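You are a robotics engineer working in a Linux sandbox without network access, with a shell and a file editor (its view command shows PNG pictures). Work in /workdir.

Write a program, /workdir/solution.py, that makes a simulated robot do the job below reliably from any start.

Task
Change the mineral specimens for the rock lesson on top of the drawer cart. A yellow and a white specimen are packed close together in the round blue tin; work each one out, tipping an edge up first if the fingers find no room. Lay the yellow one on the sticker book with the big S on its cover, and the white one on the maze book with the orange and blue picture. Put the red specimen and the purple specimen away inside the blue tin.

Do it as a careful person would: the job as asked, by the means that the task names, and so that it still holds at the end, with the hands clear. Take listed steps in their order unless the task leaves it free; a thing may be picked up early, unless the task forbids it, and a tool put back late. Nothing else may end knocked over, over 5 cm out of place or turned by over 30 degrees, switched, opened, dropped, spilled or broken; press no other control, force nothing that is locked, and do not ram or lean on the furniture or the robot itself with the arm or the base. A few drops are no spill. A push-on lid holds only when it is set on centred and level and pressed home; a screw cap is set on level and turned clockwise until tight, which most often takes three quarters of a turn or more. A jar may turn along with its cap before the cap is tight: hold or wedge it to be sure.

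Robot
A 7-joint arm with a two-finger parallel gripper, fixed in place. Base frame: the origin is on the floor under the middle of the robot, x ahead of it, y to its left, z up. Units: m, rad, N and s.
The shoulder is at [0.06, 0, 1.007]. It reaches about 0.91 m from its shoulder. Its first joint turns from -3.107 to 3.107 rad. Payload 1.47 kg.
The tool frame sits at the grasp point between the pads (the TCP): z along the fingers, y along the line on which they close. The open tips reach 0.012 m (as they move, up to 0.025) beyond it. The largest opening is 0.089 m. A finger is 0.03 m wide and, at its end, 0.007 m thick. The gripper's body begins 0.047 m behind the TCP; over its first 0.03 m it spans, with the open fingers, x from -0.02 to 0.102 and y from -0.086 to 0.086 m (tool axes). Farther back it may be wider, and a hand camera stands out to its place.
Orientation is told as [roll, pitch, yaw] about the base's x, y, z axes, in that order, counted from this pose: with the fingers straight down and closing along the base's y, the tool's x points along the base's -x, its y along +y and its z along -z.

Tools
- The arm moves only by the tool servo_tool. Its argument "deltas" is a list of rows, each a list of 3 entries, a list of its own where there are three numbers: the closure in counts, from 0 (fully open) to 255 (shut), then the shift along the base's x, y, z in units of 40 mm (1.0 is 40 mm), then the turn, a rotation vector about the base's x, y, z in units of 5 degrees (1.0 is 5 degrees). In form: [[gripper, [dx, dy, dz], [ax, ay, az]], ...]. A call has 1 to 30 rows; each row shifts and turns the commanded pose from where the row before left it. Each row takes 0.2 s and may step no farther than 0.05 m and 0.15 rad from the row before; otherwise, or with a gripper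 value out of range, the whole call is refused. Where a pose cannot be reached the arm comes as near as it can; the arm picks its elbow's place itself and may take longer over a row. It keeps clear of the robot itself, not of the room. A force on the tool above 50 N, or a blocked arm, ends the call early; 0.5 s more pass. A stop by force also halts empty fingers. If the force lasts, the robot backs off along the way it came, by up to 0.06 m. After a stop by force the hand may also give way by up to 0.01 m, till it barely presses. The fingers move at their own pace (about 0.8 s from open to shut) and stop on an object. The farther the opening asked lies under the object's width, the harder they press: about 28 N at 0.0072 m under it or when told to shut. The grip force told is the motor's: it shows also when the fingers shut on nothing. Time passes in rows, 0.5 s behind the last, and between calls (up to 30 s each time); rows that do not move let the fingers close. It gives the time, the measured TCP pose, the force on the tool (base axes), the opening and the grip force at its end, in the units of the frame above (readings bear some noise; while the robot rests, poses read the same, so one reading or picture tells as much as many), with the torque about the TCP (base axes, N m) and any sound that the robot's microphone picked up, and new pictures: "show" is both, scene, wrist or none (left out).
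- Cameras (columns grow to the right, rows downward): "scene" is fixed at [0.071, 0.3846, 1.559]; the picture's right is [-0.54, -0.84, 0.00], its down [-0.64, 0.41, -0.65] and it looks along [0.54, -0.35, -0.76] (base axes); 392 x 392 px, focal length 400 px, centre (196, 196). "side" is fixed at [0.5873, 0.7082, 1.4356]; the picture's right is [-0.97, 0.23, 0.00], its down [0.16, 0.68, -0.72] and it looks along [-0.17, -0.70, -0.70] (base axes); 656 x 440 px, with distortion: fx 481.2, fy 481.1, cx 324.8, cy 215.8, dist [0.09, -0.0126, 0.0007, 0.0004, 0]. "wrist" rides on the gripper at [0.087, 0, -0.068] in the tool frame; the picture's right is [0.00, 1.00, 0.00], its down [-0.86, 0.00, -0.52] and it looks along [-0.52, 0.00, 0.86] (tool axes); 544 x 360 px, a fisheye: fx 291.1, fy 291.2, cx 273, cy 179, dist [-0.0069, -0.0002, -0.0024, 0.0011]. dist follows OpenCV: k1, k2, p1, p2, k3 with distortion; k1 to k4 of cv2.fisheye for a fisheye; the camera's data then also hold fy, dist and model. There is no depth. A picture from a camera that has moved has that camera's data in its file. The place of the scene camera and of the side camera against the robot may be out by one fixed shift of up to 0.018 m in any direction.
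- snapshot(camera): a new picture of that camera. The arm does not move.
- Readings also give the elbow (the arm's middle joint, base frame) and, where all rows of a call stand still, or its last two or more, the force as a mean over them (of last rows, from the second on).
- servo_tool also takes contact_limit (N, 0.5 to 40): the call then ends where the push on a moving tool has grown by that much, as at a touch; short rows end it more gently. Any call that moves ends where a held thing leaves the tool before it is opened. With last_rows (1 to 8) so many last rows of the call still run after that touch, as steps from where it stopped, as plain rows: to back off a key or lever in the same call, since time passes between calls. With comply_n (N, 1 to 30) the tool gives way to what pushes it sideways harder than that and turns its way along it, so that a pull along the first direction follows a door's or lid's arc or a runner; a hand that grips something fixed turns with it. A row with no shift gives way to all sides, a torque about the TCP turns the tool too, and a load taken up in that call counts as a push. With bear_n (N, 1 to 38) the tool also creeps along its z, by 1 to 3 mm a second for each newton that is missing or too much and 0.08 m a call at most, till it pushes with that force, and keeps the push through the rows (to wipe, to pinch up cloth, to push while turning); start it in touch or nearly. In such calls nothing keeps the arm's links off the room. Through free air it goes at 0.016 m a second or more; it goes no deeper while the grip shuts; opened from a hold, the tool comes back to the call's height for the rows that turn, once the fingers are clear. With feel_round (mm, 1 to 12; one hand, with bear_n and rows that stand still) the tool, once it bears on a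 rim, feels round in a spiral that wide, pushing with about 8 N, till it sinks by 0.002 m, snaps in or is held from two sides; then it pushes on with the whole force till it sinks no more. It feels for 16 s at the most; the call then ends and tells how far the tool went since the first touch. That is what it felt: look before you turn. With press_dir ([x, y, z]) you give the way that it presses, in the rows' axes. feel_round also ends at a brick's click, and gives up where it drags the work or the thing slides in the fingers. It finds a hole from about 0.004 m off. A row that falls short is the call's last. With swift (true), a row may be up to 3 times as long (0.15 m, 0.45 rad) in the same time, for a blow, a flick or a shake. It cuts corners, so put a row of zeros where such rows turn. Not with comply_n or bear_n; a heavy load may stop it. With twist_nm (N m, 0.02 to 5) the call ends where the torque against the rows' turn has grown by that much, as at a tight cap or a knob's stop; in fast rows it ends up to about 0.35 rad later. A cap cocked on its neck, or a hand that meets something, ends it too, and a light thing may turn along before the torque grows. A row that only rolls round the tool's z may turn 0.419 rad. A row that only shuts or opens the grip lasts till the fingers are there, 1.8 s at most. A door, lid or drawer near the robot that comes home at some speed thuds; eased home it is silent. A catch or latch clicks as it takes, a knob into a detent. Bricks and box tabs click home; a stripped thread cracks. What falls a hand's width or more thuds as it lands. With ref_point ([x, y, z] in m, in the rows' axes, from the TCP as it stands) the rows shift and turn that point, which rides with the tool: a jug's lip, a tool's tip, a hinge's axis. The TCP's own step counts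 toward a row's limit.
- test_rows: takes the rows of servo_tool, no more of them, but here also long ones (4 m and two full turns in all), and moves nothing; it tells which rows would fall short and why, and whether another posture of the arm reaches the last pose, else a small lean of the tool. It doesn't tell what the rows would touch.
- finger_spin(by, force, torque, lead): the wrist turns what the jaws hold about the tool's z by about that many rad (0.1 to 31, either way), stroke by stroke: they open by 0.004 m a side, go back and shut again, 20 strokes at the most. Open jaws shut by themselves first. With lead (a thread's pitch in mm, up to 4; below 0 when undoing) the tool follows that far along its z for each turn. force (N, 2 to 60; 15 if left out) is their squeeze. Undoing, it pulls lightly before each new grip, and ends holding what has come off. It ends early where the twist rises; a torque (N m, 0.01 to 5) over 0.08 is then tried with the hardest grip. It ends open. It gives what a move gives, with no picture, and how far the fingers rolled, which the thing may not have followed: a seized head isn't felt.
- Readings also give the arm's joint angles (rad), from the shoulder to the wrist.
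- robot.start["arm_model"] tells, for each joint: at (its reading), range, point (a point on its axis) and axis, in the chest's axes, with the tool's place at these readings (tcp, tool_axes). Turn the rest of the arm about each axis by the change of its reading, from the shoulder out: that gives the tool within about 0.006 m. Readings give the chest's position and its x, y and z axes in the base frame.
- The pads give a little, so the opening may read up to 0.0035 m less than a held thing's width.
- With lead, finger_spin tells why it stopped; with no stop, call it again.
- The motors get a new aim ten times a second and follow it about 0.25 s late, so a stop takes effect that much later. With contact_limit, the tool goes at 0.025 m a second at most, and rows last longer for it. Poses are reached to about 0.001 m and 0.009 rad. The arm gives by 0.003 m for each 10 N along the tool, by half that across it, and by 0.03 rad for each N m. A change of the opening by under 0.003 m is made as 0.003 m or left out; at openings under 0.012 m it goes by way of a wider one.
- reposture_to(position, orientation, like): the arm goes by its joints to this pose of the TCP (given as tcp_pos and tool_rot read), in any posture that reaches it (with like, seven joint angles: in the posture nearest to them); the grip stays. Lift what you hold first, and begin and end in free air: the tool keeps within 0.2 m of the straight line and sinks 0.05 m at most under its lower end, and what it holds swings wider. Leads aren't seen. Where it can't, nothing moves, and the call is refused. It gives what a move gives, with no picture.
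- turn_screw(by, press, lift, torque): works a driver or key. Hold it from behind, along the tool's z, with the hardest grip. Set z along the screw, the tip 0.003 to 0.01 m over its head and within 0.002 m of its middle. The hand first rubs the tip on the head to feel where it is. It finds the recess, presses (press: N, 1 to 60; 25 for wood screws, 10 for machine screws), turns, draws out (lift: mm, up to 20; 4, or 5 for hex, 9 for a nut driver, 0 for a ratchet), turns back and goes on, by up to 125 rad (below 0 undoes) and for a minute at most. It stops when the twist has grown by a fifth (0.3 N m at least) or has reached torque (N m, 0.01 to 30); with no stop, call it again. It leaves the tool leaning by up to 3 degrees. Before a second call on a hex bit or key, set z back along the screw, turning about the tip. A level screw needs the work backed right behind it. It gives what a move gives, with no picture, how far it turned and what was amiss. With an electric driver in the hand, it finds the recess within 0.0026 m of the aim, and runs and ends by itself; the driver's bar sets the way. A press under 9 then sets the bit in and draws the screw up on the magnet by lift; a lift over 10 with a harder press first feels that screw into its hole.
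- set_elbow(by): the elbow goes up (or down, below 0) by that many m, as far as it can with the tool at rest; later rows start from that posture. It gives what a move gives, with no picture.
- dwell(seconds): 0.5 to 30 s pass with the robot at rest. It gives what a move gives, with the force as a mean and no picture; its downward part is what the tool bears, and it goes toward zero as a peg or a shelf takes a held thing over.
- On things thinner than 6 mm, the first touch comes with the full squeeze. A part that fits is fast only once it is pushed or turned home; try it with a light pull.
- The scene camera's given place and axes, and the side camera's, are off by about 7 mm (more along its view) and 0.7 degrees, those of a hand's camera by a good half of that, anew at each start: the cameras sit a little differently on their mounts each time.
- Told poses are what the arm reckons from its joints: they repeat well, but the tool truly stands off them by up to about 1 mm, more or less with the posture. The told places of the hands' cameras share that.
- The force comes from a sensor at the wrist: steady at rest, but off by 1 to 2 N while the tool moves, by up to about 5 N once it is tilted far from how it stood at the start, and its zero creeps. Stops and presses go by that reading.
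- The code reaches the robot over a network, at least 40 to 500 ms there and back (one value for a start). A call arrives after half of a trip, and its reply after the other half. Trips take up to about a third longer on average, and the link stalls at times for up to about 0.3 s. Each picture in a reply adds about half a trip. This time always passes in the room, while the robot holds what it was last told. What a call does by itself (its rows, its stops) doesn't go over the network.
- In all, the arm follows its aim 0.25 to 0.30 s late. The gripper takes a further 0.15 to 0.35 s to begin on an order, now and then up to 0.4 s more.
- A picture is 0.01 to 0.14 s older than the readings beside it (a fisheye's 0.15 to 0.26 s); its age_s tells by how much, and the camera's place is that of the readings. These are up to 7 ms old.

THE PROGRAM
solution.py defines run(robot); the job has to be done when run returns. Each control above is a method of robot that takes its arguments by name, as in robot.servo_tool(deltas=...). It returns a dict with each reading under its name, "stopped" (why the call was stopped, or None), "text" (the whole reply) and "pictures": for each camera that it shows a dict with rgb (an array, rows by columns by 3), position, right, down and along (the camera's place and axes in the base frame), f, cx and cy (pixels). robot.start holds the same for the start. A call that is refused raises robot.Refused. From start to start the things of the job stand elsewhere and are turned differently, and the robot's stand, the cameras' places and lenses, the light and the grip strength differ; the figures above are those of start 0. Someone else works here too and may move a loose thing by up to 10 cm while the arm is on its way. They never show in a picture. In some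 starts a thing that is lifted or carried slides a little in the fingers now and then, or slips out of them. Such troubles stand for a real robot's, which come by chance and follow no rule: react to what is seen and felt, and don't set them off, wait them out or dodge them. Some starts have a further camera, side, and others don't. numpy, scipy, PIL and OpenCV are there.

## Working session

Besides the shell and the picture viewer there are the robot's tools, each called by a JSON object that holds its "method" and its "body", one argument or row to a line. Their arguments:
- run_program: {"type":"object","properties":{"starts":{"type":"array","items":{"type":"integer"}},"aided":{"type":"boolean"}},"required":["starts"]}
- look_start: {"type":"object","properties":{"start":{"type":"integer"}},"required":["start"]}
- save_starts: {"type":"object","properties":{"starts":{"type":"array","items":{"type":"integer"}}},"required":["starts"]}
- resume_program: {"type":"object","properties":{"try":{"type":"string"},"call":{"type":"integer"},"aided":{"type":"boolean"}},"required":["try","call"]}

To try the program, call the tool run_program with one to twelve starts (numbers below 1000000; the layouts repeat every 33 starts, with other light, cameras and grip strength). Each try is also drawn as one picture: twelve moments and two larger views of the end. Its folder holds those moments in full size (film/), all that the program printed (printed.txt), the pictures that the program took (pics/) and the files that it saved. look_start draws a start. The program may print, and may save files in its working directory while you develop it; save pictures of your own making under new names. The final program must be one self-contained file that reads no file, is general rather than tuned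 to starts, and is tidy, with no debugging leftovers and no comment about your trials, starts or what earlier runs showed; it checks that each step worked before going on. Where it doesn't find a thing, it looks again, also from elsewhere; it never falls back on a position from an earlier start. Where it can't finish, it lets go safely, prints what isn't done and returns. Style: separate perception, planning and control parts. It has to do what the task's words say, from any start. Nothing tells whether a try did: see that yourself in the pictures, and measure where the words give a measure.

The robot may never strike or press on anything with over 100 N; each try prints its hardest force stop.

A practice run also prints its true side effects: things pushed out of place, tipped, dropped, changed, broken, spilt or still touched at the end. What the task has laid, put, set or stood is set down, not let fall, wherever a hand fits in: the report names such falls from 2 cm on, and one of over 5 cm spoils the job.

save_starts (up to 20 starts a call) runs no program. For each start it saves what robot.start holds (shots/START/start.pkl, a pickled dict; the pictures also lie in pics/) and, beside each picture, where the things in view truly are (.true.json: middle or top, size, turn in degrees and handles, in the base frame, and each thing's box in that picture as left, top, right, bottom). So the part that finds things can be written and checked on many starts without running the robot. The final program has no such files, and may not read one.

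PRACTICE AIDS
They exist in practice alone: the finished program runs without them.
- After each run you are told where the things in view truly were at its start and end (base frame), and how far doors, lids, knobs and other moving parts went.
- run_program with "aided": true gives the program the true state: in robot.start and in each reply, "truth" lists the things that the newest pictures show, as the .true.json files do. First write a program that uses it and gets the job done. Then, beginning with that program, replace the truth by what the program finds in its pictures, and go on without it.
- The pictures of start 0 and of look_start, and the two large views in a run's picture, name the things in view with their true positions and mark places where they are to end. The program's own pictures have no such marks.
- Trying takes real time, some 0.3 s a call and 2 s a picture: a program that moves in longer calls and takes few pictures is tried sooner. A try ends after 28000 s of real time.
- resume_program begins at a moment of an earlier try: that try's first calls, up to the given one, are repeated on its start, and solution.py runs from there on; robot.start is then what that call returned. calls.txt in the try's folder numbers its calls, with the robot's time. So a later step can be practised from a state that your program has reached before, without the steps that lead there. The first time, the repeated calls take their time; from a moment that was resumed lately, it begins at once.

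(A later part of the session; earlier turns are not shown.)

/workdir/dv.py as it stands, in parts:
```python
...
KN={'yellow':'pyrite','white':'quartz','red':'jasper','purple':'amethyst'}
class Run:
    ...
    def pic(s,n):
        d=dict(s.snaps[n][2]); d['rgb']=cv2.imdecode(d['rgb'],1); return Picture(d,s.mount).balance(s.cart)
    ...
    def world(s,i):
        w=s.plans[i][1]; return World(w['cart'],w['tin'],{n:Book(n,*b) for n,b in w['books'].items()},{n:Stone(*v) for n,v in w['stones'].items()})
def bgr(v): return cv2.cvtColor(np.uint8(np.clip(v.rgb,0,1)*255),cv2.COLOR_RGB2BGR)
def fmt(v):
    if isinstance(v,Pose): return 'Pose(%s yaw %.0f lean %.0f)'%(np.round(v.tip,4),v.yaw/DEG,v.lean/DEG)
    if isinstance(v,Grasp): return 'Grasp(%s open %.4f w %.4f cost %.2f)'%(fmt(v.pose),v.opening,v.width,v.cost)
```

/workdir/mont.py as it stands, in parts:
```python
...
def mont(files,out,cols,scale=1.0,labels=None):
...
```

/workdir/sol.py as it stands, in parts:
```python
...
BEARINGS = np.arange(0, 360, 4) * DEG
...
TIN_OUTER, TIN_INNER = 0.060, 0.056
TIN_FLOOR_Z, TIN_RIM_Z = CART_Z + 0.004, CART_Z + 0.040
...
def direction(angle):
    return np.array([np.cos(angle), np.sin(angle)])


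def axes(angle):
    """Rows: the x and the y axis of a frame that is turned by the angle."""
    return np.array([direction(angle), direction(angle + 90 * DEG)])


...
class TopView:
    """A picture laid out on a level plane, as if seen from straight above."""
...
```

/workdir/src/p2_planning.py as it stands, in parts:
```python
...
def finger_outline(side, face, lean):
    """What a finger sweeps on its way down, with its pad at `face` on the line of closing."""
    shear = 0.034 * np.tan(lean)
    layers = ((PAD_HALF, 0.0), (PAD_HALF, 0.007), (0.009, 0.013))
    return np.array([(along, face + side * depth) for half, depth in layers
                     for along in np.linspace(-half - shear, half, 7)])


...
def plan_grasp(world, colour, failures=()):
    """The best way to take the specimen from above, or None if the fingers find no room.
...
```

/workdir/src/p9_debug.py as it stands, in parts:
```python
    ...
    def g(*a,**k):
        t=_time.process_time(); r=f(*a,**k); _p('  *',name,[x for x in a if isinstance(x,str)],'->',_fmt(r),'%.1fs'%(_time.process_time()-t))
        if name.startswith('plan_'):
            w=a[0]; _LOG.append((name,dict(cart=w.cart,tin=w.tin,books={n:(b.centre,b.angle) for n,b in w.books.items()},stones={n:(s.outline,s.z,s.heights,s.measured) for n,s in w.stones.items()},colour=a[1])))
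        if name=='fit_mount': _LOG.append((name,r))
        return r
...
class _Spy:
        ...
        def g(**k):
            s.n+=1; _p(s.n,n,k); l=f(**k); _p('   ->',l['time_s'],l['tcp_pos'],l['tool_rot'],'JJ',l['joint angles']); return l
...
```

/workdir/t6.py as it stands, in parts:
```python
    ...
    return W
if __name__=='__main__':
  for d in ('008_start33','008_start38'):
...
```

```bash
cd /workdir && python rep.py 023; cat seg.sh; grep -n "truth notions" runs/023_start51/dbg.txt runs/023_start46/dbg.txt
```

```text
33 | y -5/0 w32 c0.6 | w 0/4 w34 c0.5 | r 25/0 w39 c0.1 | p -10/0 w39 c0.5 still_there! | p -125/0 w37 c0.4
38 | y -5/0 w33 c0.7 SLIP@38 pyr from [0.573, 0.117, 0.814] to [0.572, 0.116, 0.805] SLIP@38 qua from [0.624, 0.118, 0.808] to [0.624, 0.119, 0.808] | y -5/0 w31 c0.8 | w 10/4 w32 c0.7 | r 30/0 w39 c0.2 | p 0/0 w38 c0.3 SLIP@189 jas from [0.629, 0.121, 0.805] to [0.63, 0.121, 0.805] SLIP@189 not from [0.6, 0.117, 0.81] to [0.601, 0.117, 0.81] SLIP@189 ame from [0.539, 0.01, 0.813] to [0.585, 0.107, 0.8]
40 | y -5/0 w32 c0.6 | w 5/4 w34 c0.5 | r 10/8 w40 c2.9 | p 5/0 w37 c0.0
42 | y -10/0 w31 c0.7 | w 0/4 w36 c0.5 | r 5/4 w39 c0.6 | p -70/0 w37 c0.3
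43 | y -10/0 w32 c0.6 | w 0/4 w36 c0.5 | r -50/4 w39 c1.6 | p -85/0 w37 c0.4
44 | y -5/4 w32 c1.2 | w 5/14 w35 c1.4 | r -30/4 w41 c1.1 | p -105/0 w37 c0.4
46 | y -10/0 w31 c0.5 SLIP@36 pyr from [0.522, 0.118, 0.814] to [0.521, 0.105, 0.805] SLIP@36 qua from [0.574, 0.12, 0.808] to [0.577, 0.124, 0.808] SLIP@36 not from [0.55, 0.119, 0.81] to [0.551, 0.119, 0.81] | y -150/0 w48 c14.7 | w 10/4 w36 c1.0 | w 5/4 w35 c0.8 P:cart | y -145/0 w48 c14.3 TIP stop@87 z0.8415 | y -40/0 w32 c4.5 | w 5/0 w32 c0.0 SLIP@155 qua from [0.549, 0.227, 0.812] to [0.512, 0.197, 0.8] SLIP@155 not from [0.558, 0.123, 0.81] to [0.565, 0.123, 0.81] | w -80/0 w36 c0.9 SLIP@188 qua from [0.514, 0.194, 0.808] to [0.456, 0.207, 0.805] SLIP@188 not from [0.565, 0.123, 0.81] to [
47 | y -5/0 w32 c0.7 | w 5/0 w35 c0.2 | r -20/6 w40 c0.8 | p -20/0 w38 c0.1
50 | y -5/0 w32 c0.7 stop@41 z0.8306 | w 0/0 w36 c0.3 | r -20/10 w40 c1.8 | p -45/0 w38 c0.2
51 | y -10/0 w32 c0.7 | w 0/4 w36 c0.7 SLIP@72 qua from [0.624, 0.175, 0.817] to [0.611, 0.145, 0.809] | w -75/0 w44 c5.0 SLIP@92 qua from [0.611, 0.144, 0.809] to [0.613, 0.139, 0.809] SLIP@92 not from [0.6, 0.174, 0.81] to [0.607, 0.172, 0.81] | w -285/10 w43 c14.0 SLIP@118 qua from [0.62, 0.125, 0.809] to [0.619, 0.123, 0.809] SLIP@118 not from [0.63, 0.156, 0.81] to [0.635, 0.15, 0.81] SLIP@119 qua from [0.619, 0.123, 0.809] to [0.619, 0.123, 0.81] SLIP@119 not from [0.635, 0.15, 0.81] to [0.638, 0.148, 0.81] SLIP@120 qua from [0.619, 0.123, 0.81] to [0.617, 0.123, 0.813] SLIP@120 not from [0
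52 | y -10/0 w31 c0.5 | w 5/0 w35 c0.0 | r 10/2 w40 c1.2 | p -10/0 w37 c0.1
66 | y -10/0 w32 c0.8 | w 0/4 w36 c0.5 | r 25/0 w39 c0.1 | p -10/0 w39 c0.5 still_there! | p -15/2 w38 c0.5
awk -v a=$2 -v b=$3 '/^[0-9]+ /{n=$1} n>=a&&n<=b' /workdir/runs/$1/dbg.txt | grep -v snap | grep -v " 1 rows  " | grep -v merge_views | sed 's/contact_limit/cl/; s/stopped in row/STOP/; s/ J7 [^ ]*//' | cut -c1-135
runs/023_start51/dbg.txt:6:      truth notions [0.6, 0.174, 0.81] 180.0 0
runs/023_start51/dbg.txt:130:      truth notions [0.607, 0.172, 0.81] 174.0 0
runs/023_start51/dbg.txt:134:      truth notions [0.612, 0.171, 0.81] 170.0 0
runs/023_start51/dbg.txt:137:      truth notions [0.622, 0.163, 0.81] 160.0 0
runs/023_start51/dbg.txt:140:      truth notions [0.627, 0.158, 0.81] 156.0 0
runs/023_start51/dbg.txt:167:      truth notions [0.63, 0.156, 0.81] 152.0 0
runs/023_start51/dbg.txt:170:      truth notions [0.635, 0.15, 0.81] 146.0 0
runs/023_start51/dbg.txt:173:      truth notions [0.638, 0.148, 0.81] 144.0 0
runs/023_start51/dbg.txt:176:      truth notions [0.639, 0.148, 0.81] 144.0 0
runs/023_start51/dbg.txt:181:      truth notions [0.64, 0.145, 0.81] 142.0 0
runs/023_start51/dbg.txt:186:      truth notions [0.64, 0.143, 0.81] 141.0 0
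runs/023_start51/dbg.txt:214:      truth notions [0.64, 0.141, 0.81] 140.0 0
runs/023_start51/dbg.txt:217:      truth notions [0.64, 0.139, 0.81] 138.0 0
runs/023_start51/dbg.txt:220:      truth notions [0.64, 0.135, 0.81] 135.0 0
runs/023_start51/dbg.txt:223:      truth notions [0.64, 0.128, 0.81] 130.0 0
runs/023_start51/dbg.txt:226:      truth notions [0.639, 0.126, 0.81] 128.0 0
runs/023_start51/dbg.txt:229:      truth notions [0.639, 0.124, 0.81] 128.0 0
runs/023_start51/dbg.txt:232:      truth notions [0.639, 0.123, 0.81] 127.0 0
runs/023_start51/dbg.txt:282:      truth notions [0.638, 0.121, 0.81] 125.0 0
runs/023_start51/dbg.txt:285:      truth notions [0.638, 0.118, 0.81] 123.0 0
runs/023_start51/dbg.txt:289:      truth notions [0.638, 0.117, 0.81] 123.0 0
runs/023_start46/dbg.txt:6:      truth notions [0.55, 0.119, 0.81] 180.0 0
runs/023_start46/dbg.txt:56:      truth notions [0.551, 0.119, 0.81] 179.0 0
runs/023_start46/dbg.txt:130:      truth notions [0.558, 0.123, 0.81] 179.0 0
runs/023_start46/dbg.txt:222:      truth notions [0.565, 0.123, 0.81] 177.0 0
runs/023_start46/dbg.txt:267:      truth notions [0.569, 0.118, 0.81] 176.0 0
```

```bash
cd /workdir && sh seg.sh 023_start51 62 200
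```

```text
62 t 92.5 3 rows  [0.5985, 0.0958, 0.8813] [  0  26 -90] g 0 0.0888 0.0 [-0.4, -0.1, 0.4]                                              
  * plan_grasp ['white'] -> Grasp(Pose([0.6223 0.1754 0.797 ] yaw 0 lean 4) open 0.0519 w 0.0359 cost 0.66) 0.3s
  * plan_placing ['white', 'maze book'] -> Pose([ 0.593  -0.0192  0.798 ] yaw -10 lean 4) 0.1s
  * in_the_way ['white'] -> None 0.1s
65 t 96.1 2 rows  [0.5986, 0.0953, 0.8811] [  0  26 -90] g 106 0.0521 0.1 [-0.6, 0.0, 0.4]                                             
66 t 99.4 13 rows  [0.6208, 0.1755, 0.884] [ 0 -4  0] g 106 0.0521 0.1 [0.1, 0.3, 0.0]                                                 
67 t 104.3 21 rows {'cl': 3.5} [0.6206, 0.1752, 0.8206] [ 0 -4  0] g 106 0.0521 0.1 [-0.1, 0.2, 0.0]                                   
  * still_there ['white'] -> True 0.0s
70 t 107.0 2 rows  [0.6207, 0.1752, 0.821] [ 0 -4  0] g 163 0.0353 18.0 [0.1, 0.1, 0.1]                                                
71 t 108.5 4 rows  [0.6205, 0.1754, 0.8302] [ 0 -4  0] g 163 0.0353 18.0 [0.0, 0.2, -0.3]                                              
      truth quartz [0.624, 0.175, 0.817] 180.0 0
  * plan_placing ['white', 'maze book'] -> Pose([ 0.593  -0.0192  0.798 ] yaw -10 lean 4) 0.1s
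72 t 110.1 19 rows  [0.6198, 0.1675, 0.8752] [ 0 -4  0] g 163 0.0319 0.0 [0.2, 0.0, 0.2] STOP 5: the held thing left the tool; the comm
      truth quartz [0.611, 0.145, 0.809] 176.0 63
73 t 111.2 2 rows  [0.6197, 0.1675, 0.8752] [ 0 -4  0] g 163 0.0319 0.0 [0.1, 0.2, 0.1]                                                
      truth quartz [0.611, 0.144, 0.809] 176.0 64
75 t 114.8 10 rows  [0.4446, 0.1154, 1.1802] [0 0 0] g 0 0.0888 0.0 [-0.1, 0.1, 0.2]                                                   
78 t 120.0 13 rows  [0.5478, 0.108, 0.8891] [  0  17 -90] g 0 0.0888 0.1 [-0.5, -0.1, 0.5]                                             
81 t 122.2 2 rows  [0.5986, 0.123, 0.9001] [  0   8 -90] g 0 0.0888 0.0 [0.3, -0.4, 0.0]                                               
84 t 124.7 3 rows  [0.5979, 0.0955, 0.8809] [  0  26 -90] g 0 0.0888 0.1 [-0.5, -0.2, 0.5]                                             
  * plan_grasp ['white'] -> Grasp(Pose([0.6053 0.1561 0.796 ] yaw -75 lean 0) open 0.0563 w 0.0443 cost 4.95) 0.3s
  * in_the_way ['white'] -> None 0.0s
87 t 128.2 2 rows  [0.5978, 0.0958, 0.881] [  0  26 -90] g 93 0.0567 0.1 [-0.6, -0.1, 0.4]                                             
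88 t 130.0 5 rows  [0.6052, 0.1567, 0.8839] [  0   0 -75] g 93 0.0567 0.1 [0.2, -0.1, 0.0]                                             
89 t 135.1 22 rows {'cl': 3.5} [0.6055, 0.1562, 0.8194] [  0   0 -75] g 93 0.0567 0.1 [0.0, 0.2, 0.1]                                  
  * still_there ['white'] -> True 0.0s
92 t 138.1 2 rows  [0.6048, 0.1556, 0.8194] [  0   0 -75] g 139 0.0407 0.0 [0.0, 0.0, 0.0] STOP 2: the held thing left the tool; the co
      truth quartz [0.613, 0.139, 0.809] 161.0 64
      truth notions [0.607, 0.172, 0.81] 174.0 0
93 t 139.1 2 rows  [0.6049, 0.1558, 0.8195] [  0   0 -75] g 139 0.0407 0.0 [-0.1, 0.1, 0.1]                                            
94 t 140.9 2 rows  [0.605, 0.1552, 0.8201] [  0   0 -75] g 149 0.0376 0.8 [-0.2, 0.7, 1.2]                                             
      truth quartz [0.613, 0.136, 0.809] 155.0 66
      truth notions [0.612, 0.171, 0.81] 170.0 0
95 t 142.9 2 rows  [0.6045, 0.1554, 0.8189] [  0   0 -75] g 159 0.0332 0.0 [-0.2, -0.2, 0.3]                                           
      truth quartz [0.615, 0.13, 0.809] 142.0 64
      truth notions [0.622, 0.163, 0.81] 160.0 0
96 t 144.7 2 rows  [0.6047, 0.1557, 0.8194] [  0   0 -75] g 169 0.0304 0.0 [-0.1, 0.0, 0.2]                                            
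      truth quartz [0.619, 0.125, 0.809] 141.0 64
      truth notions [0.627, 0.158, 0.81] 156.0 0
97 t 145.8 2 rows  [0.6047, 0.1557, 0.8195] [  0   0 -75] g 179 0.0265 0.1 [-0.2, 0.0, 0.2]                                            
98 t 147.7 6 rows  [0.6045, 0.1556, 0.884] [  0   0 -75] g 179 0.0265 0.0 [0.1, 0.1, -0.3]                                             
99 t 150.7 11 rows  [0.445, 0.1149, 1.1804] [0 0 0] g 0 0.0888 0.0 [0.0, 0.0, 0.5]                                                     
102 t 155.9 13 rows  [0.561, 0.092, 0.89] [  0  17 -90] g 0 0.0888 0.0 [-0.1, -0.3, 0.5]                                               
105 t 158.1 2 rows  [0.6113, 0.107, 0.9001] [  0   8 -90] g 0 0.0888 0.0 [-0.1, -0.6, 0.3]                                             
108 t 161.2 3 rows  [0.6102, 0.0806, 0.8808] [  0  26 -90] g 0 0.0888 0.1 [-0.5, -0.2, 0.3]                                            
  * plan_grasp ['white'] -> Grasp(Pose([0.6221 0.1411 0.7986] yaw -285 lean 10) open 0.0534 w 0.0434 cost 13.96) 0.3s
  * in_the_way ['white'] -> None 0.0s
111 t 165.4 2 rows  [0.6105, 0.0798, 0.8813] [  0  26 -90] g 102 0.0527 0.0 [-0.6, -0.1, 0.6]                                          
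112 t 171.3 26 rows  [0.6158, 0.1363, 0.8844] [ 0 -9 82] g 102 0.0527 0.0 [0.1, 0.1, 0.5]                                              
114 t 177.0 21 rows {'cl': 3.5} [0.6208, 0.1374, 0.8223] [  0 -10  75] g 102 0.0527 0.1 [-0.1, 0.1, 0.3]                               
  * still_there ['white'] -> True 0.0s
117 t 180.3 2 rows  [0.6211, 0.1375, 0.8235] [  0 -10  75] g 142 0.0397 1.0 [0.0, -0.2, 2.5]                                           
      truth quartz [0.62, 0.125, 0.809] 132.0 64
      truth notions [0.63, 0.156, 0.81] 152.0 0
118 t 182.5 2 rows  [0.621, 0.1375, 0.8231] [  0 -10  75] g 152 0.0372 3.1 [-0.8, 0.0, 1.1] STOP 2: the held thing left the tool; the c
      truth quartz [0.619, 0.123, 0.809] 121.0 65
      truth notions [0.635, 0.15, 0.81] 146.0 0
119 t 184.1 2 rows  [0.6206, 0.1373, 0.8223] [  0 -10  75] g 152 0.0363 0.4 [-0.5, 0.0, 0.5] STOP 2: the held thing left the tool; the 
      truth quartz [0.619, 0.123, 0.81] 112.0 67
      truth notions [0.638, 0.148, 0.81] 144.0 0
120 t 185.2 2 rows  [0.6209, 0.1376, 0.8239] [  0 -10  75] g 162 0.0309 0.9 [0.3, 1.0, 1.8] STOP 2: the held thing left the tool; the c
      truth quartz [0.617, 0.123, 0.813] 104.0 80
      truth notions [0.639, 0.148, 0.81] 144.0 0
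121 t 186.3 2 rows  [0.6207, 0.1375, 0.8239] [  0 -10  75] g 162 0.0304 2.8 [-0.6, 0.2, 0.9]                                           
      truth quartz [0.617, 0.123, 0.814] 103.0 80
122 t 187.9 2 rows  [0.621, 0.1382, 0.8254] [  0 -10  75] g 172 0.0288 0.3 [-0.4, 0.0, 0.2] STOP 2: the held thing left the tool; the c
      truth quartz [0.616, 0.122, 0.814] 94.0 82
      truth notions [0.64, 0.145, 0.81] 142.0 0
123 t 188.9 2 rows  [0.6212, 0.1383, 0.8258] [  0 -10  75] g 172 0.0288 0.3 [0.0, 0.2, 0.1]                                            
      truth quartz [0.616, 0.122, 0.814] 95.0 82
124 t 190.9 2 rows  [0.621, 0.1383, 0.8257] [  0 -10  75] g 182 0.0252 0.1 [-0.2, 0.0, 0.0]                                            
      truth quartz [0.615, 0.121, 0.816] 86.0 88
      truth notions [0.64, 0.143, 0.81] 141.0 0
125 t 192.6 5 rows  [0.6207, 0.1379, 0.8835] [  0 -10  75] g 182 0.0252 0.0 [-0.2, 0.2, 0.2]                                           
      truth quartz [0.616, 0.125, 0.809] 115.0 64
126 t 198.4 26 rows  [0.5044, 0.1256, 1.0808] [  0  -4 -95] g 0 0.0888 0.0 [0.0, 0.2, 0.0]                                             
127 t 201.7 13 rows  [0.4453, 0.1154, 1.1801] [0 0 0] g 0 0.0888 0.0 [0.1, -0.1, 0.2]                                                  
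130 t 206.9 13 rows  [0.5601, 0.0777, 0.8888] [  0  17 -90] g 0 0.0888 0.1 [-0.3, -0.1, 0.0]                                           
133 t 209.2 2 rows  [0.611, 0.0929, 0.9003] [  0   8 -90] g 0 0.0884 0.1 [-0.1, 0.1, 0.1]                                              
136 t 211.7 3 rows  [0.6113, 0.0646, 0.8812] [  0  26 -90] g 0 0.0888 0.0 [-0.6, -0.2, 0.3]                                            
  * plan_grasp ['white'] -> Grasp(Pose([0.6253 0.1331 0.7976] yaw -320 lean 6) open 0.0563 w 0.0463 cost 12.10) 0.3s
  * in_the_way ['white'] -> None 0.0s
139 t 215.3 2 rows  [0.6114, 0.0649, 0.8812] [  0  26 -90] g 93 0.0567 0.1 [-0.6, 0.0, 0.4]                                            
140 t 221.1 26 rows  [0.6106, 0.1223, 0.8844] [ 0  0 83] g 93 0.0567 0.1 [0.1, -0.4, 0.0]                                              
141 t 223.0 6 rows  [0.6232, 0.1309, 0.8841] [ 0 -6 40] g 93 0.0567 0.1 [0.1, 0.4, 0.5]                                                
142 t 227.9 21 rows {'cl': 3.5} [0.6233, 0.131, 0.8209] [ 0 -6 40] g 93 0.0567 0.0 [-0.1, 0.4, 0.2]                                    
  * still_there ['white'] -> True 0.0s
145 t 231.3 2 rows  [0.6231, 0.1311, 0.8208] [ 0 -6 40] g 133 0.0433 0.2 [0.1, 0.2, 0.4]                                               
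      truth quartz [0.614, 0.12, 0.809] 101.0 64
      truth notions [0.64, 0.141, 0.81] 140.0 0
146 t 232.9 2 rows  [0.6242, 0.132, 0.8237] [ 0 -6 40] g 143 0.0363 3.2 [-0.3, 0.8, 4.4]                                               
      truth quartz [0.613, 0.12, 0.811] 93.0 70
      truth notions [0.64, 0.139, 0.81] 138.0 0
147 t 234.0 2 rows  [0.6227, 0.1303, 0.8204] [ 0 -6 40] g 154 0.0412 0.8 [-0.2, -0.7, 0.5] STOP 1: the held thing left the tool; the co
      truth quartz [0.612, 0.119, 0.809] 89.0 64
      truth notions [0.64, 0.135, 0.81] 135.0 0
148 t 235.6 2 rows  [0.623, 0.1309, 0.8211] [ 0 -6 40] g 154 0.0313 1.5 [0.4, 0.7, 0.9]                                                
      truth quartz [0.609, 0.118, 0.813] 73.0 79
      truth notions [0.64, 0.128, 0.81] 130.0 0
149 t 237.4 2 rows  [0.6227, 0.1308, 0.8204] [ 0 -6 40] g 164 0.0372 0.1 [0.0, 0.0, 0.4]                                               
      truth quartz [0.608, 0.115, 0.81] 81.0 69
      truth notions [0.639, 0.126, 0.81] 128.0 0
150 t 239.3 2 rows  [0.6226, 0.1311, 0.8213] [ 0 -6 40] g 140 0.0397 0.1 [0.0, 0.2, 0.3]                                               
      truth quartz [0.609, 0.115, 0.809] 83.0 64
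      truth notions [0.639, 0.124, 0.81] 128.0 0
151 t 241.3 2 rows  [0.6228, 0.1306, 0.821] [ 1 -6 40] g 160 0.0336 0.6 [-0.1, 0.1, 0.0]                                               
      truth quartz [0.607, 0.114, 0.811] 77.0 72
      truth notions [0.639, 0.123, 0.81] 127.0 0
152 t 243.2 6 rows  [0.6223, 0.1311, 0.8841] [ 0 -6 40] g 160 0.0336 0.0 [-0.2, 0.0, 0.2]                                              
      truth quartz [0.608, 0.114, 0.809] 85.0 64
153 t 249.0 26 rows  [0.5193, 0.1228, 1.0585] [   0   -2 -131] g 0 0.0888 0.0 [0.0, 0.1, 0.0]                                          
154 t 253.3 18 rows  [0.4449, 0.1156, 1.1785] [0 0 0] g 0 0.0888 0.1 [0.4, 0.1, 0.3]                                                   
157 t 258.4 13 rows  [0.5611, 0.0619, 0.8891] [  0  17 -90] g 0 0.0888 0.0 [-0.3, 0.4, 0.3]                                            
160 t 260.6 2 rows  [0.611, 0.0765, 0.8994] [  0   8 -90] g 0 0.0888 0.0 [0.0, -0.1, 0.1]                                              
163 t 262.9 3 rows  [0.6109, 0.0499, 0.8813] [  0  26 -90] g 0 0.0888 0.0 [-0.6, 0.0, -0.1]                                            
  * plan_grasp ['white'] -> Grasp(Pose([0.6202 0.1185 0.797 ] yaw 10 lean 4) open 0.0559 w 0.0449 cost 8.43) 0.3s
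  * in_the_way ['white'] -> None 0.0s
  * plan_tipping ['white'] -> Pose([0.6059 0.114  0.8099] yaw 0 lean 0) [0.0294 0.017 ] 0.0s
166 t 266.7 2 rows  [0.6112, 0.0489, 0.8815] [  0  26 -90] g 221 0.0115 0.0 [-0.4, -0.1, 0.4]                                          
167 t 270.1 13 rows  [0.6062, 0.1138, 0.8844] [0 0 0] g 221 0.0115 0.1 [-0.1, 0.1, 0.4]                                                
168 t 276.1 26 rows {'cl': 3.5} [0.6063, 0.1138, 0.8498] [0 0 0] g 221 0.0115 0.1 [-0.2, 0.0, 0.7] STOP 26: the force on the tool chang
      truth quartz [0.608, 0.114, 0.809] 85.0 63
169 t 281.3 25 rows {'bear_n': 3} [0.6265, 0.1264, 0.8479] [0 1 0] g 221 0.0115 0.1 [1.9, -0.9, 11.8] STOP 23: the arm was blocked (han
      truth quartz [0.609, 0.115, 0.809] 81.0 64
170 t 282.8 4 rows  [0.6078, 0.1265, 0.8829] [0 0 0] g 221 0.0115 0.0 [-0.1, 0.0, -0.2]                                                
171 t 285.5 10 rows  [0.4453, 0.1155, 1.179] [0 0 0] g 0 0.0888 0.0 [0.4, 0.4, -0.2]                                                   
174 t 290.9 13 rows  [0.5616, 0.0616, 0.8887] [  0  17 -90] g 0 0.0888 0.0 [-0.3, -0.1, 0.2]                                           
177 t 293.0 2 rows  [0.6116, 0.0766, 0.9003] [  0   8 -90] g 0 0.0888 0.1 [0.2, -0.2, 0.0]                                             
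180 t 295.5 3 rows  [0.6111, 0.0493, 0.8814] [  0  26 -90] g 0 0.0888 0.0 [-0.5, -0.1, 0.2]                                            
  * plan_grasp ['white'] -> Grasp(Pose([0.6206 0.1194 0.797 ] yaw 20 lean 4) open 0.0551 w 0.0431 cost 9.09) 0.3s
  * in_the_way ['white'] -> None 0.0s
183 t 299.3 2 rows  [0.6114, 0.049, 0.8814] [  0  26 -90] g 97 0.0548 0.0 [-0.3, -0.1, 0.5]                                            
184 t 303.4 16 rows  [0.6194, 0.1189, 0.884] [ 0 -4 20] g 97 0.0548 0.1 [0.3, 0.4, 0.3]                                                
185 t 308.3 21 rows {'cl': 3.5} [0.6184, 0.1189, 0.8204] [ 0 -4 20] g 97 0.0548 0.1 [0.2, 0.2, 0.3]                                    
  * still_there ['white'] -> True 0.0s
188 t 311.6 2 rows  [0.6191, 0.119, 0.822] [ 0 -4 20] g 143 0.0389 1.2 [0.0, 1.3, 2.4]                                                 
      truth quartz [0.608, 0.113, 0.809] 71.0 64
      truth notions [0.638, 0.121, 0.81] 125.0 0
189 t 313.6 2 rows  [0.6187, 0.1191, 0.8208] [ 0 -4 20] g 153 0.0359 0.8 [0.2, 0.6, 1.6] STOP 2: the held thing left the tool; the comm
      truth quartz [0.608, 0.114, 0.811] 59.0 69
      truth notions [0.638, 0.118, 0.81] 123.0 0
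190 t 314.6 2 rows  [0.6186, 0.1191, 0.8209] [ 0 -4 20] g 153 0.0359 1.0 [0.1, 0.5, 0.3]                                               
191 t 316.3 2 rows  [0.6187, 0.1191, 0.821] [ 0 -4 20] g 163 0.0389 1.6 [-0.1, 0.5, 0.3] STOP 2: the held thing left the tool; the comm
      truth quartz [0.608, 0.114, 0.809] 57.0 64
      truth notions [0.638, 0.117, 0.81] 123.0 0
192 t 317.4 2 rows  [0.6188, 0.119, 0.8211] [ 0 -4 20] g 163 0.0376 20.8 [0.2, 0.2, 0.4]                                               
      truth quartz [0.608, 0.113, 0.809] 57.0 64
193 t 318.6 2 rows  [0.6188, 0.119, 0.8211] [ 0 -4 20] g 138 0.0403 0.0 [0.1, 0.4, 0.4]                                                
194 t 320.3 2 rows  [0.6188, 0.1191, 0.8211] [ 0 -4 20] g 159 0.0376 17.6 [-0.3, 0.4, 0.4]                                             
195 t 321.8 4 rows  [0.6184, 0.1191, 0.8306] [ 0 -4 20] g 159 0.0376 17.4 [0.2, 0.3, -0.4]                                             
      truth quartz [0.608, 0.113, 0.818] 57.0 64
  * plan_placing ['white', 'maze book'] -> Pose([ 0.605  -0.0212  0.798 ] yaw -10 lean 4) 0.1s
196 t 325.5 15 rows  [0.6029, -0.0202, 0.8401] [  0  -4 -10] g 159 0.0376 18.3 [-0.1, 0.4, -0.6]                                       
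      truth quartz [0.591, -0.02, 0.828] 27.0 64
  * goal_in_place ['maze book'] -> True 0.0s
199 t 328.4 6 rows {'cl': 3.5} [0.6029, -0.0209, 0.8273] [  0  -4 -10] g 159 0.0376 17.4 [0.2, 0.2, -0.6]                              
      truth quartz [0.591, -0.021, 0.815] 27.0 64
200 t 331.0 14 rows {'cl': 3.5} [0.6037, -0.0205, 0.8225] [  0  -4 -10] g 159 0.0376 17.7 [0.1, 0.1, 0.4] STOP 9: the force on the tool
      truth quartz [0.592, -0.021, 0.81] 27.0 64
```

```bash
cd /workdir && cat dv.py mont.py; ls runs/023_start51/pics | sed -n 15,50p | tr '\n' ' '
```

```text
from sol import *
import pickle,glob,re,time
from mont import mont
KN={'yellow':'pyrite','white':'quartz','red':'jasper','purple':'amethyst'}
class Run:
    def __init__(s,d):
        s.d=d; L=pickle.load(open(f'runs/{d}/log.pkl','rb')); s.L=L
        s.mount=[e[1] for e in L if e[0]=='fit_mount'][-1]
        s.snaps={e[1]:e for e in L if e[0]=='snap' and e[2].get('model')=='fisheye'}
        s.plans=[e for e in L if e[0].startswith('plan_')]
        s.cart=s.plans[0][1]['cart']
    def pic(s,n):
        d=dict(s.snaps[n][2]); d['rgb']=cv2.imdecode(d['rgb'],1); return Picture(d,s.mount).balance(s.cart)
    def overviews(s): return [n for n,e in s.snaps.items() if e[2]['position'][2]>1.2]
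    def true_world(s,n):
        T=s.snaps[n][3]
        return World(s.cart,np.array(T['notions'][0][:2]),{b:Book(b,np.array(T[k][0][:2]),T[k][1]*DEG) for b,k in(('maze book','puzzle'),('sticker book','sticker'))}),{c:np.array(T[k][0][:2]) for c,k in KN.items()}
    def world(s,i):
        w=s.plans[i][1]; return World(w['cart'],w['tin'],{n:Book(n,*b) for n,b in w['books'].items()},{n:Stone(*v) for n,v in w['stones'].items()})
def bgr(v): return cv2.cvtColor(np.uint8(np.clip(v.rgb,0,1)*255),cv2.COLOR_RGB2BGR)
def fmt(v):
    if isinstance(v,Pose): return 'Pose(%s yaw %.0f lean %.0f)'%(np.round(v.tip,4),v.yaw/DEG,v.lean/DEG)
    if isinstance(v,Grasp): return 'Grasp(%s open %.4f w %.4f cost %.2f)'%(fmt(v.pose),v.opening,v.width,v.cost)
import sys,cv2,numpy as np
def mont(files,out,cols,scale=1.0,labels=None):
    ims=[cv2.imread(f) if isinstance(f,str) else f for f in files]
    ims=[cv2.resize(i,None,fx=scale,fy=scale,interpolation=cv2.INTER_CUBIC if scale>1 else cv2.INTER_AREA) for i in ims]
    h=max(i.shape[0] for i in ims);w=max(i.shape[1] for i in ims)
    rows=(len(ims)+cols-1)//cols
    M=np.zeros((rows*h,cols*w,3),np.uint8)
    for k,i in enumerate(ims):
        i=i.copy()
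        if labels: 
            cv2.putText(i,str(labels[k]),(4,16),0,0.5,(0,0,0),3);cv2.putText(i,str(labels[k]),(4,16),0,0.5,(0,255,255),1)
        M[k//cols*h:k//cols*h+i.shape[0],k%cols*w:k%cols*w+i.shape[1]]=i
    cv2.imwrite(out,M)
018_wrist.json 018_wrist.png 021_wrist.json 021_wrist.png 025_wrist.json 025_wrist.png 029_wrist.json 029_wrist.png 032_wrist.json 032_wrist.png 036_wrist.json 036_wrist.png 043_wrist.json 043_wrist.png 049_wrist.json 049_wrist.png 058_wrist.json 058_wrist.png 062_wrist.json 062_wrist.png 065_wrist.json 065_wrist.png 068_wrist.json 068_wrist.png 072_wrist.json 072_wrist.png 075_wrist.json 075_wrist.png 079_wrist.json 079_wrist.png 086_wrist.json 086_wrist.png 095_wrist.json 095_wrist.png 099_wrist.json 099_wrist.png 
```

```bash
cd /workdir && cat > t20.py <<'E'
from dv import *
import sys
def draw(r,i,n,colour):
    w=r.world(i); g=plan_grasp(w,colour); st=w.stones[colour]
    v=TopView(r.pic(n),w.tin,0.07,st.z,0.0003); im=bgr(v).copy()
    px=lambda p:np.int32(((p-v.xy[0,0])/v.cell)[:,::-1])
    cv2.polylines(im,[px(st.outline)],True,(0,255,0),1)
    cv2.polylines(im,[px(w.tin+TIN_INNER*direction(BEARINGS).T)],True,(0,255,255),1)
    if g:
        for s in(-1,1):
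            f=g.pose.tip[:2]+finger_outline(s,s*g.opening/2,g.pose.lean)@axes(g.pose.yaw)
            cv2.polylines(im,[cv2.convexHull(px(f))],True,(0,0,255),1)
    for b,h in zip(BEARINGS[::5],st.heights[::5]):
        p=st.outline[(st.outline@direction(b)).argmax()]+0.004*direction(b)
        cv2.putText(im,'%.0f'%((h-TIN_FLOOR_Z)*1e3),tuple(px(p[None])[0]-(6,-4)),0,0.35,(255,255,255),1)
    print(n,fmt(g),st.centre,r.snaps[n][3][KN[colour]],w.tin,r.snaps[n][3]['notions'])
    return im
if __name__=='__main__':
    r=Run(sys.argv[1]); colour=sys.argv[2]; ims=[]; last=None
    k=0
    for e in r.L:
        if e[0]=='snap': last=e[1]
        if e[0].startswith('plan_'):
            if e[0]=='plan_grasp' and e[1]['colour']==colour: ims.append(draw(r,k,last,colour))
            k+=1
    mont(ims[:6],'m.png',3)
E
python t20.py 023_start51 white
```

```text
64 Grasp(Pose([0.6223 0.1754 0.797 ] yaw 0 lean 4) open 0.0519 w 0.0359 cost 0.66) [0.62232582 0.17484435] ([0.624, 0.175, 0.808], 180.0, 0) [0.60049586 0.175297  ] ([0.6, 0.174, 0.81], 180.0, 0)
86 Grasp(Pose([0.6053 0.1561 0.796 ] yaw -75 lean 0) open 0.0563 w 0.0443 cost 4.95) [0.60872597 0.14456963] ([0.611, 0.144, 0.809], 176.0, 64) [0.6003806  0.17537405] ([0.6, 0.174, 0.81], 180.0, 0)
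110 Grasp(Pose([0.6221 0.1411 0.7986] yaw -285 lean 10) open 0.0534 w 0.0434 cost 13.96) [0.61755984 0.12678817] ([0.619, 0.125, 0.809], 141.0, 64) [0.62775414 0.15949357] ([0.627, 0.158, 0.81], 156.0, 0)
138 Grasp(Pose([0.6253 0.1331 0.7976] yaw -320 lean 6) open 0.0563 w 0.0463 cost 12.10) [0.61533131 0.1263168 ] ([0.616, 0.125, 0.809], 115.0, 64) [0.64031861 0.14444807] ([0.64, 0.143, 0.81], 141.0, 0)
165 Grasp(Pose([0.6201 0.1187 0.797 ] yaw 15 lean 4) open 0.0552 w 0.0442 cost 8.36) [0.60853526 0.11554638] ([0.608, 0.114, 0.809], 85.0, 64) [0.63969072 0.122701  ] ([0.639, 0.123, 0.81], 127.0, 0)
182 Grasp(Pose([0.6206 0.1194 0.797 ] yaw 20 lean 4) open 0.0551 w 0.0431 cost 9.09) [0.60890565 0.11640165] ([0.609, 0.115, 0.809], 81.0, 64) [0.63984759 0.12308866] ([0.639, 0.123, 0.81], 127.0, 0)
```

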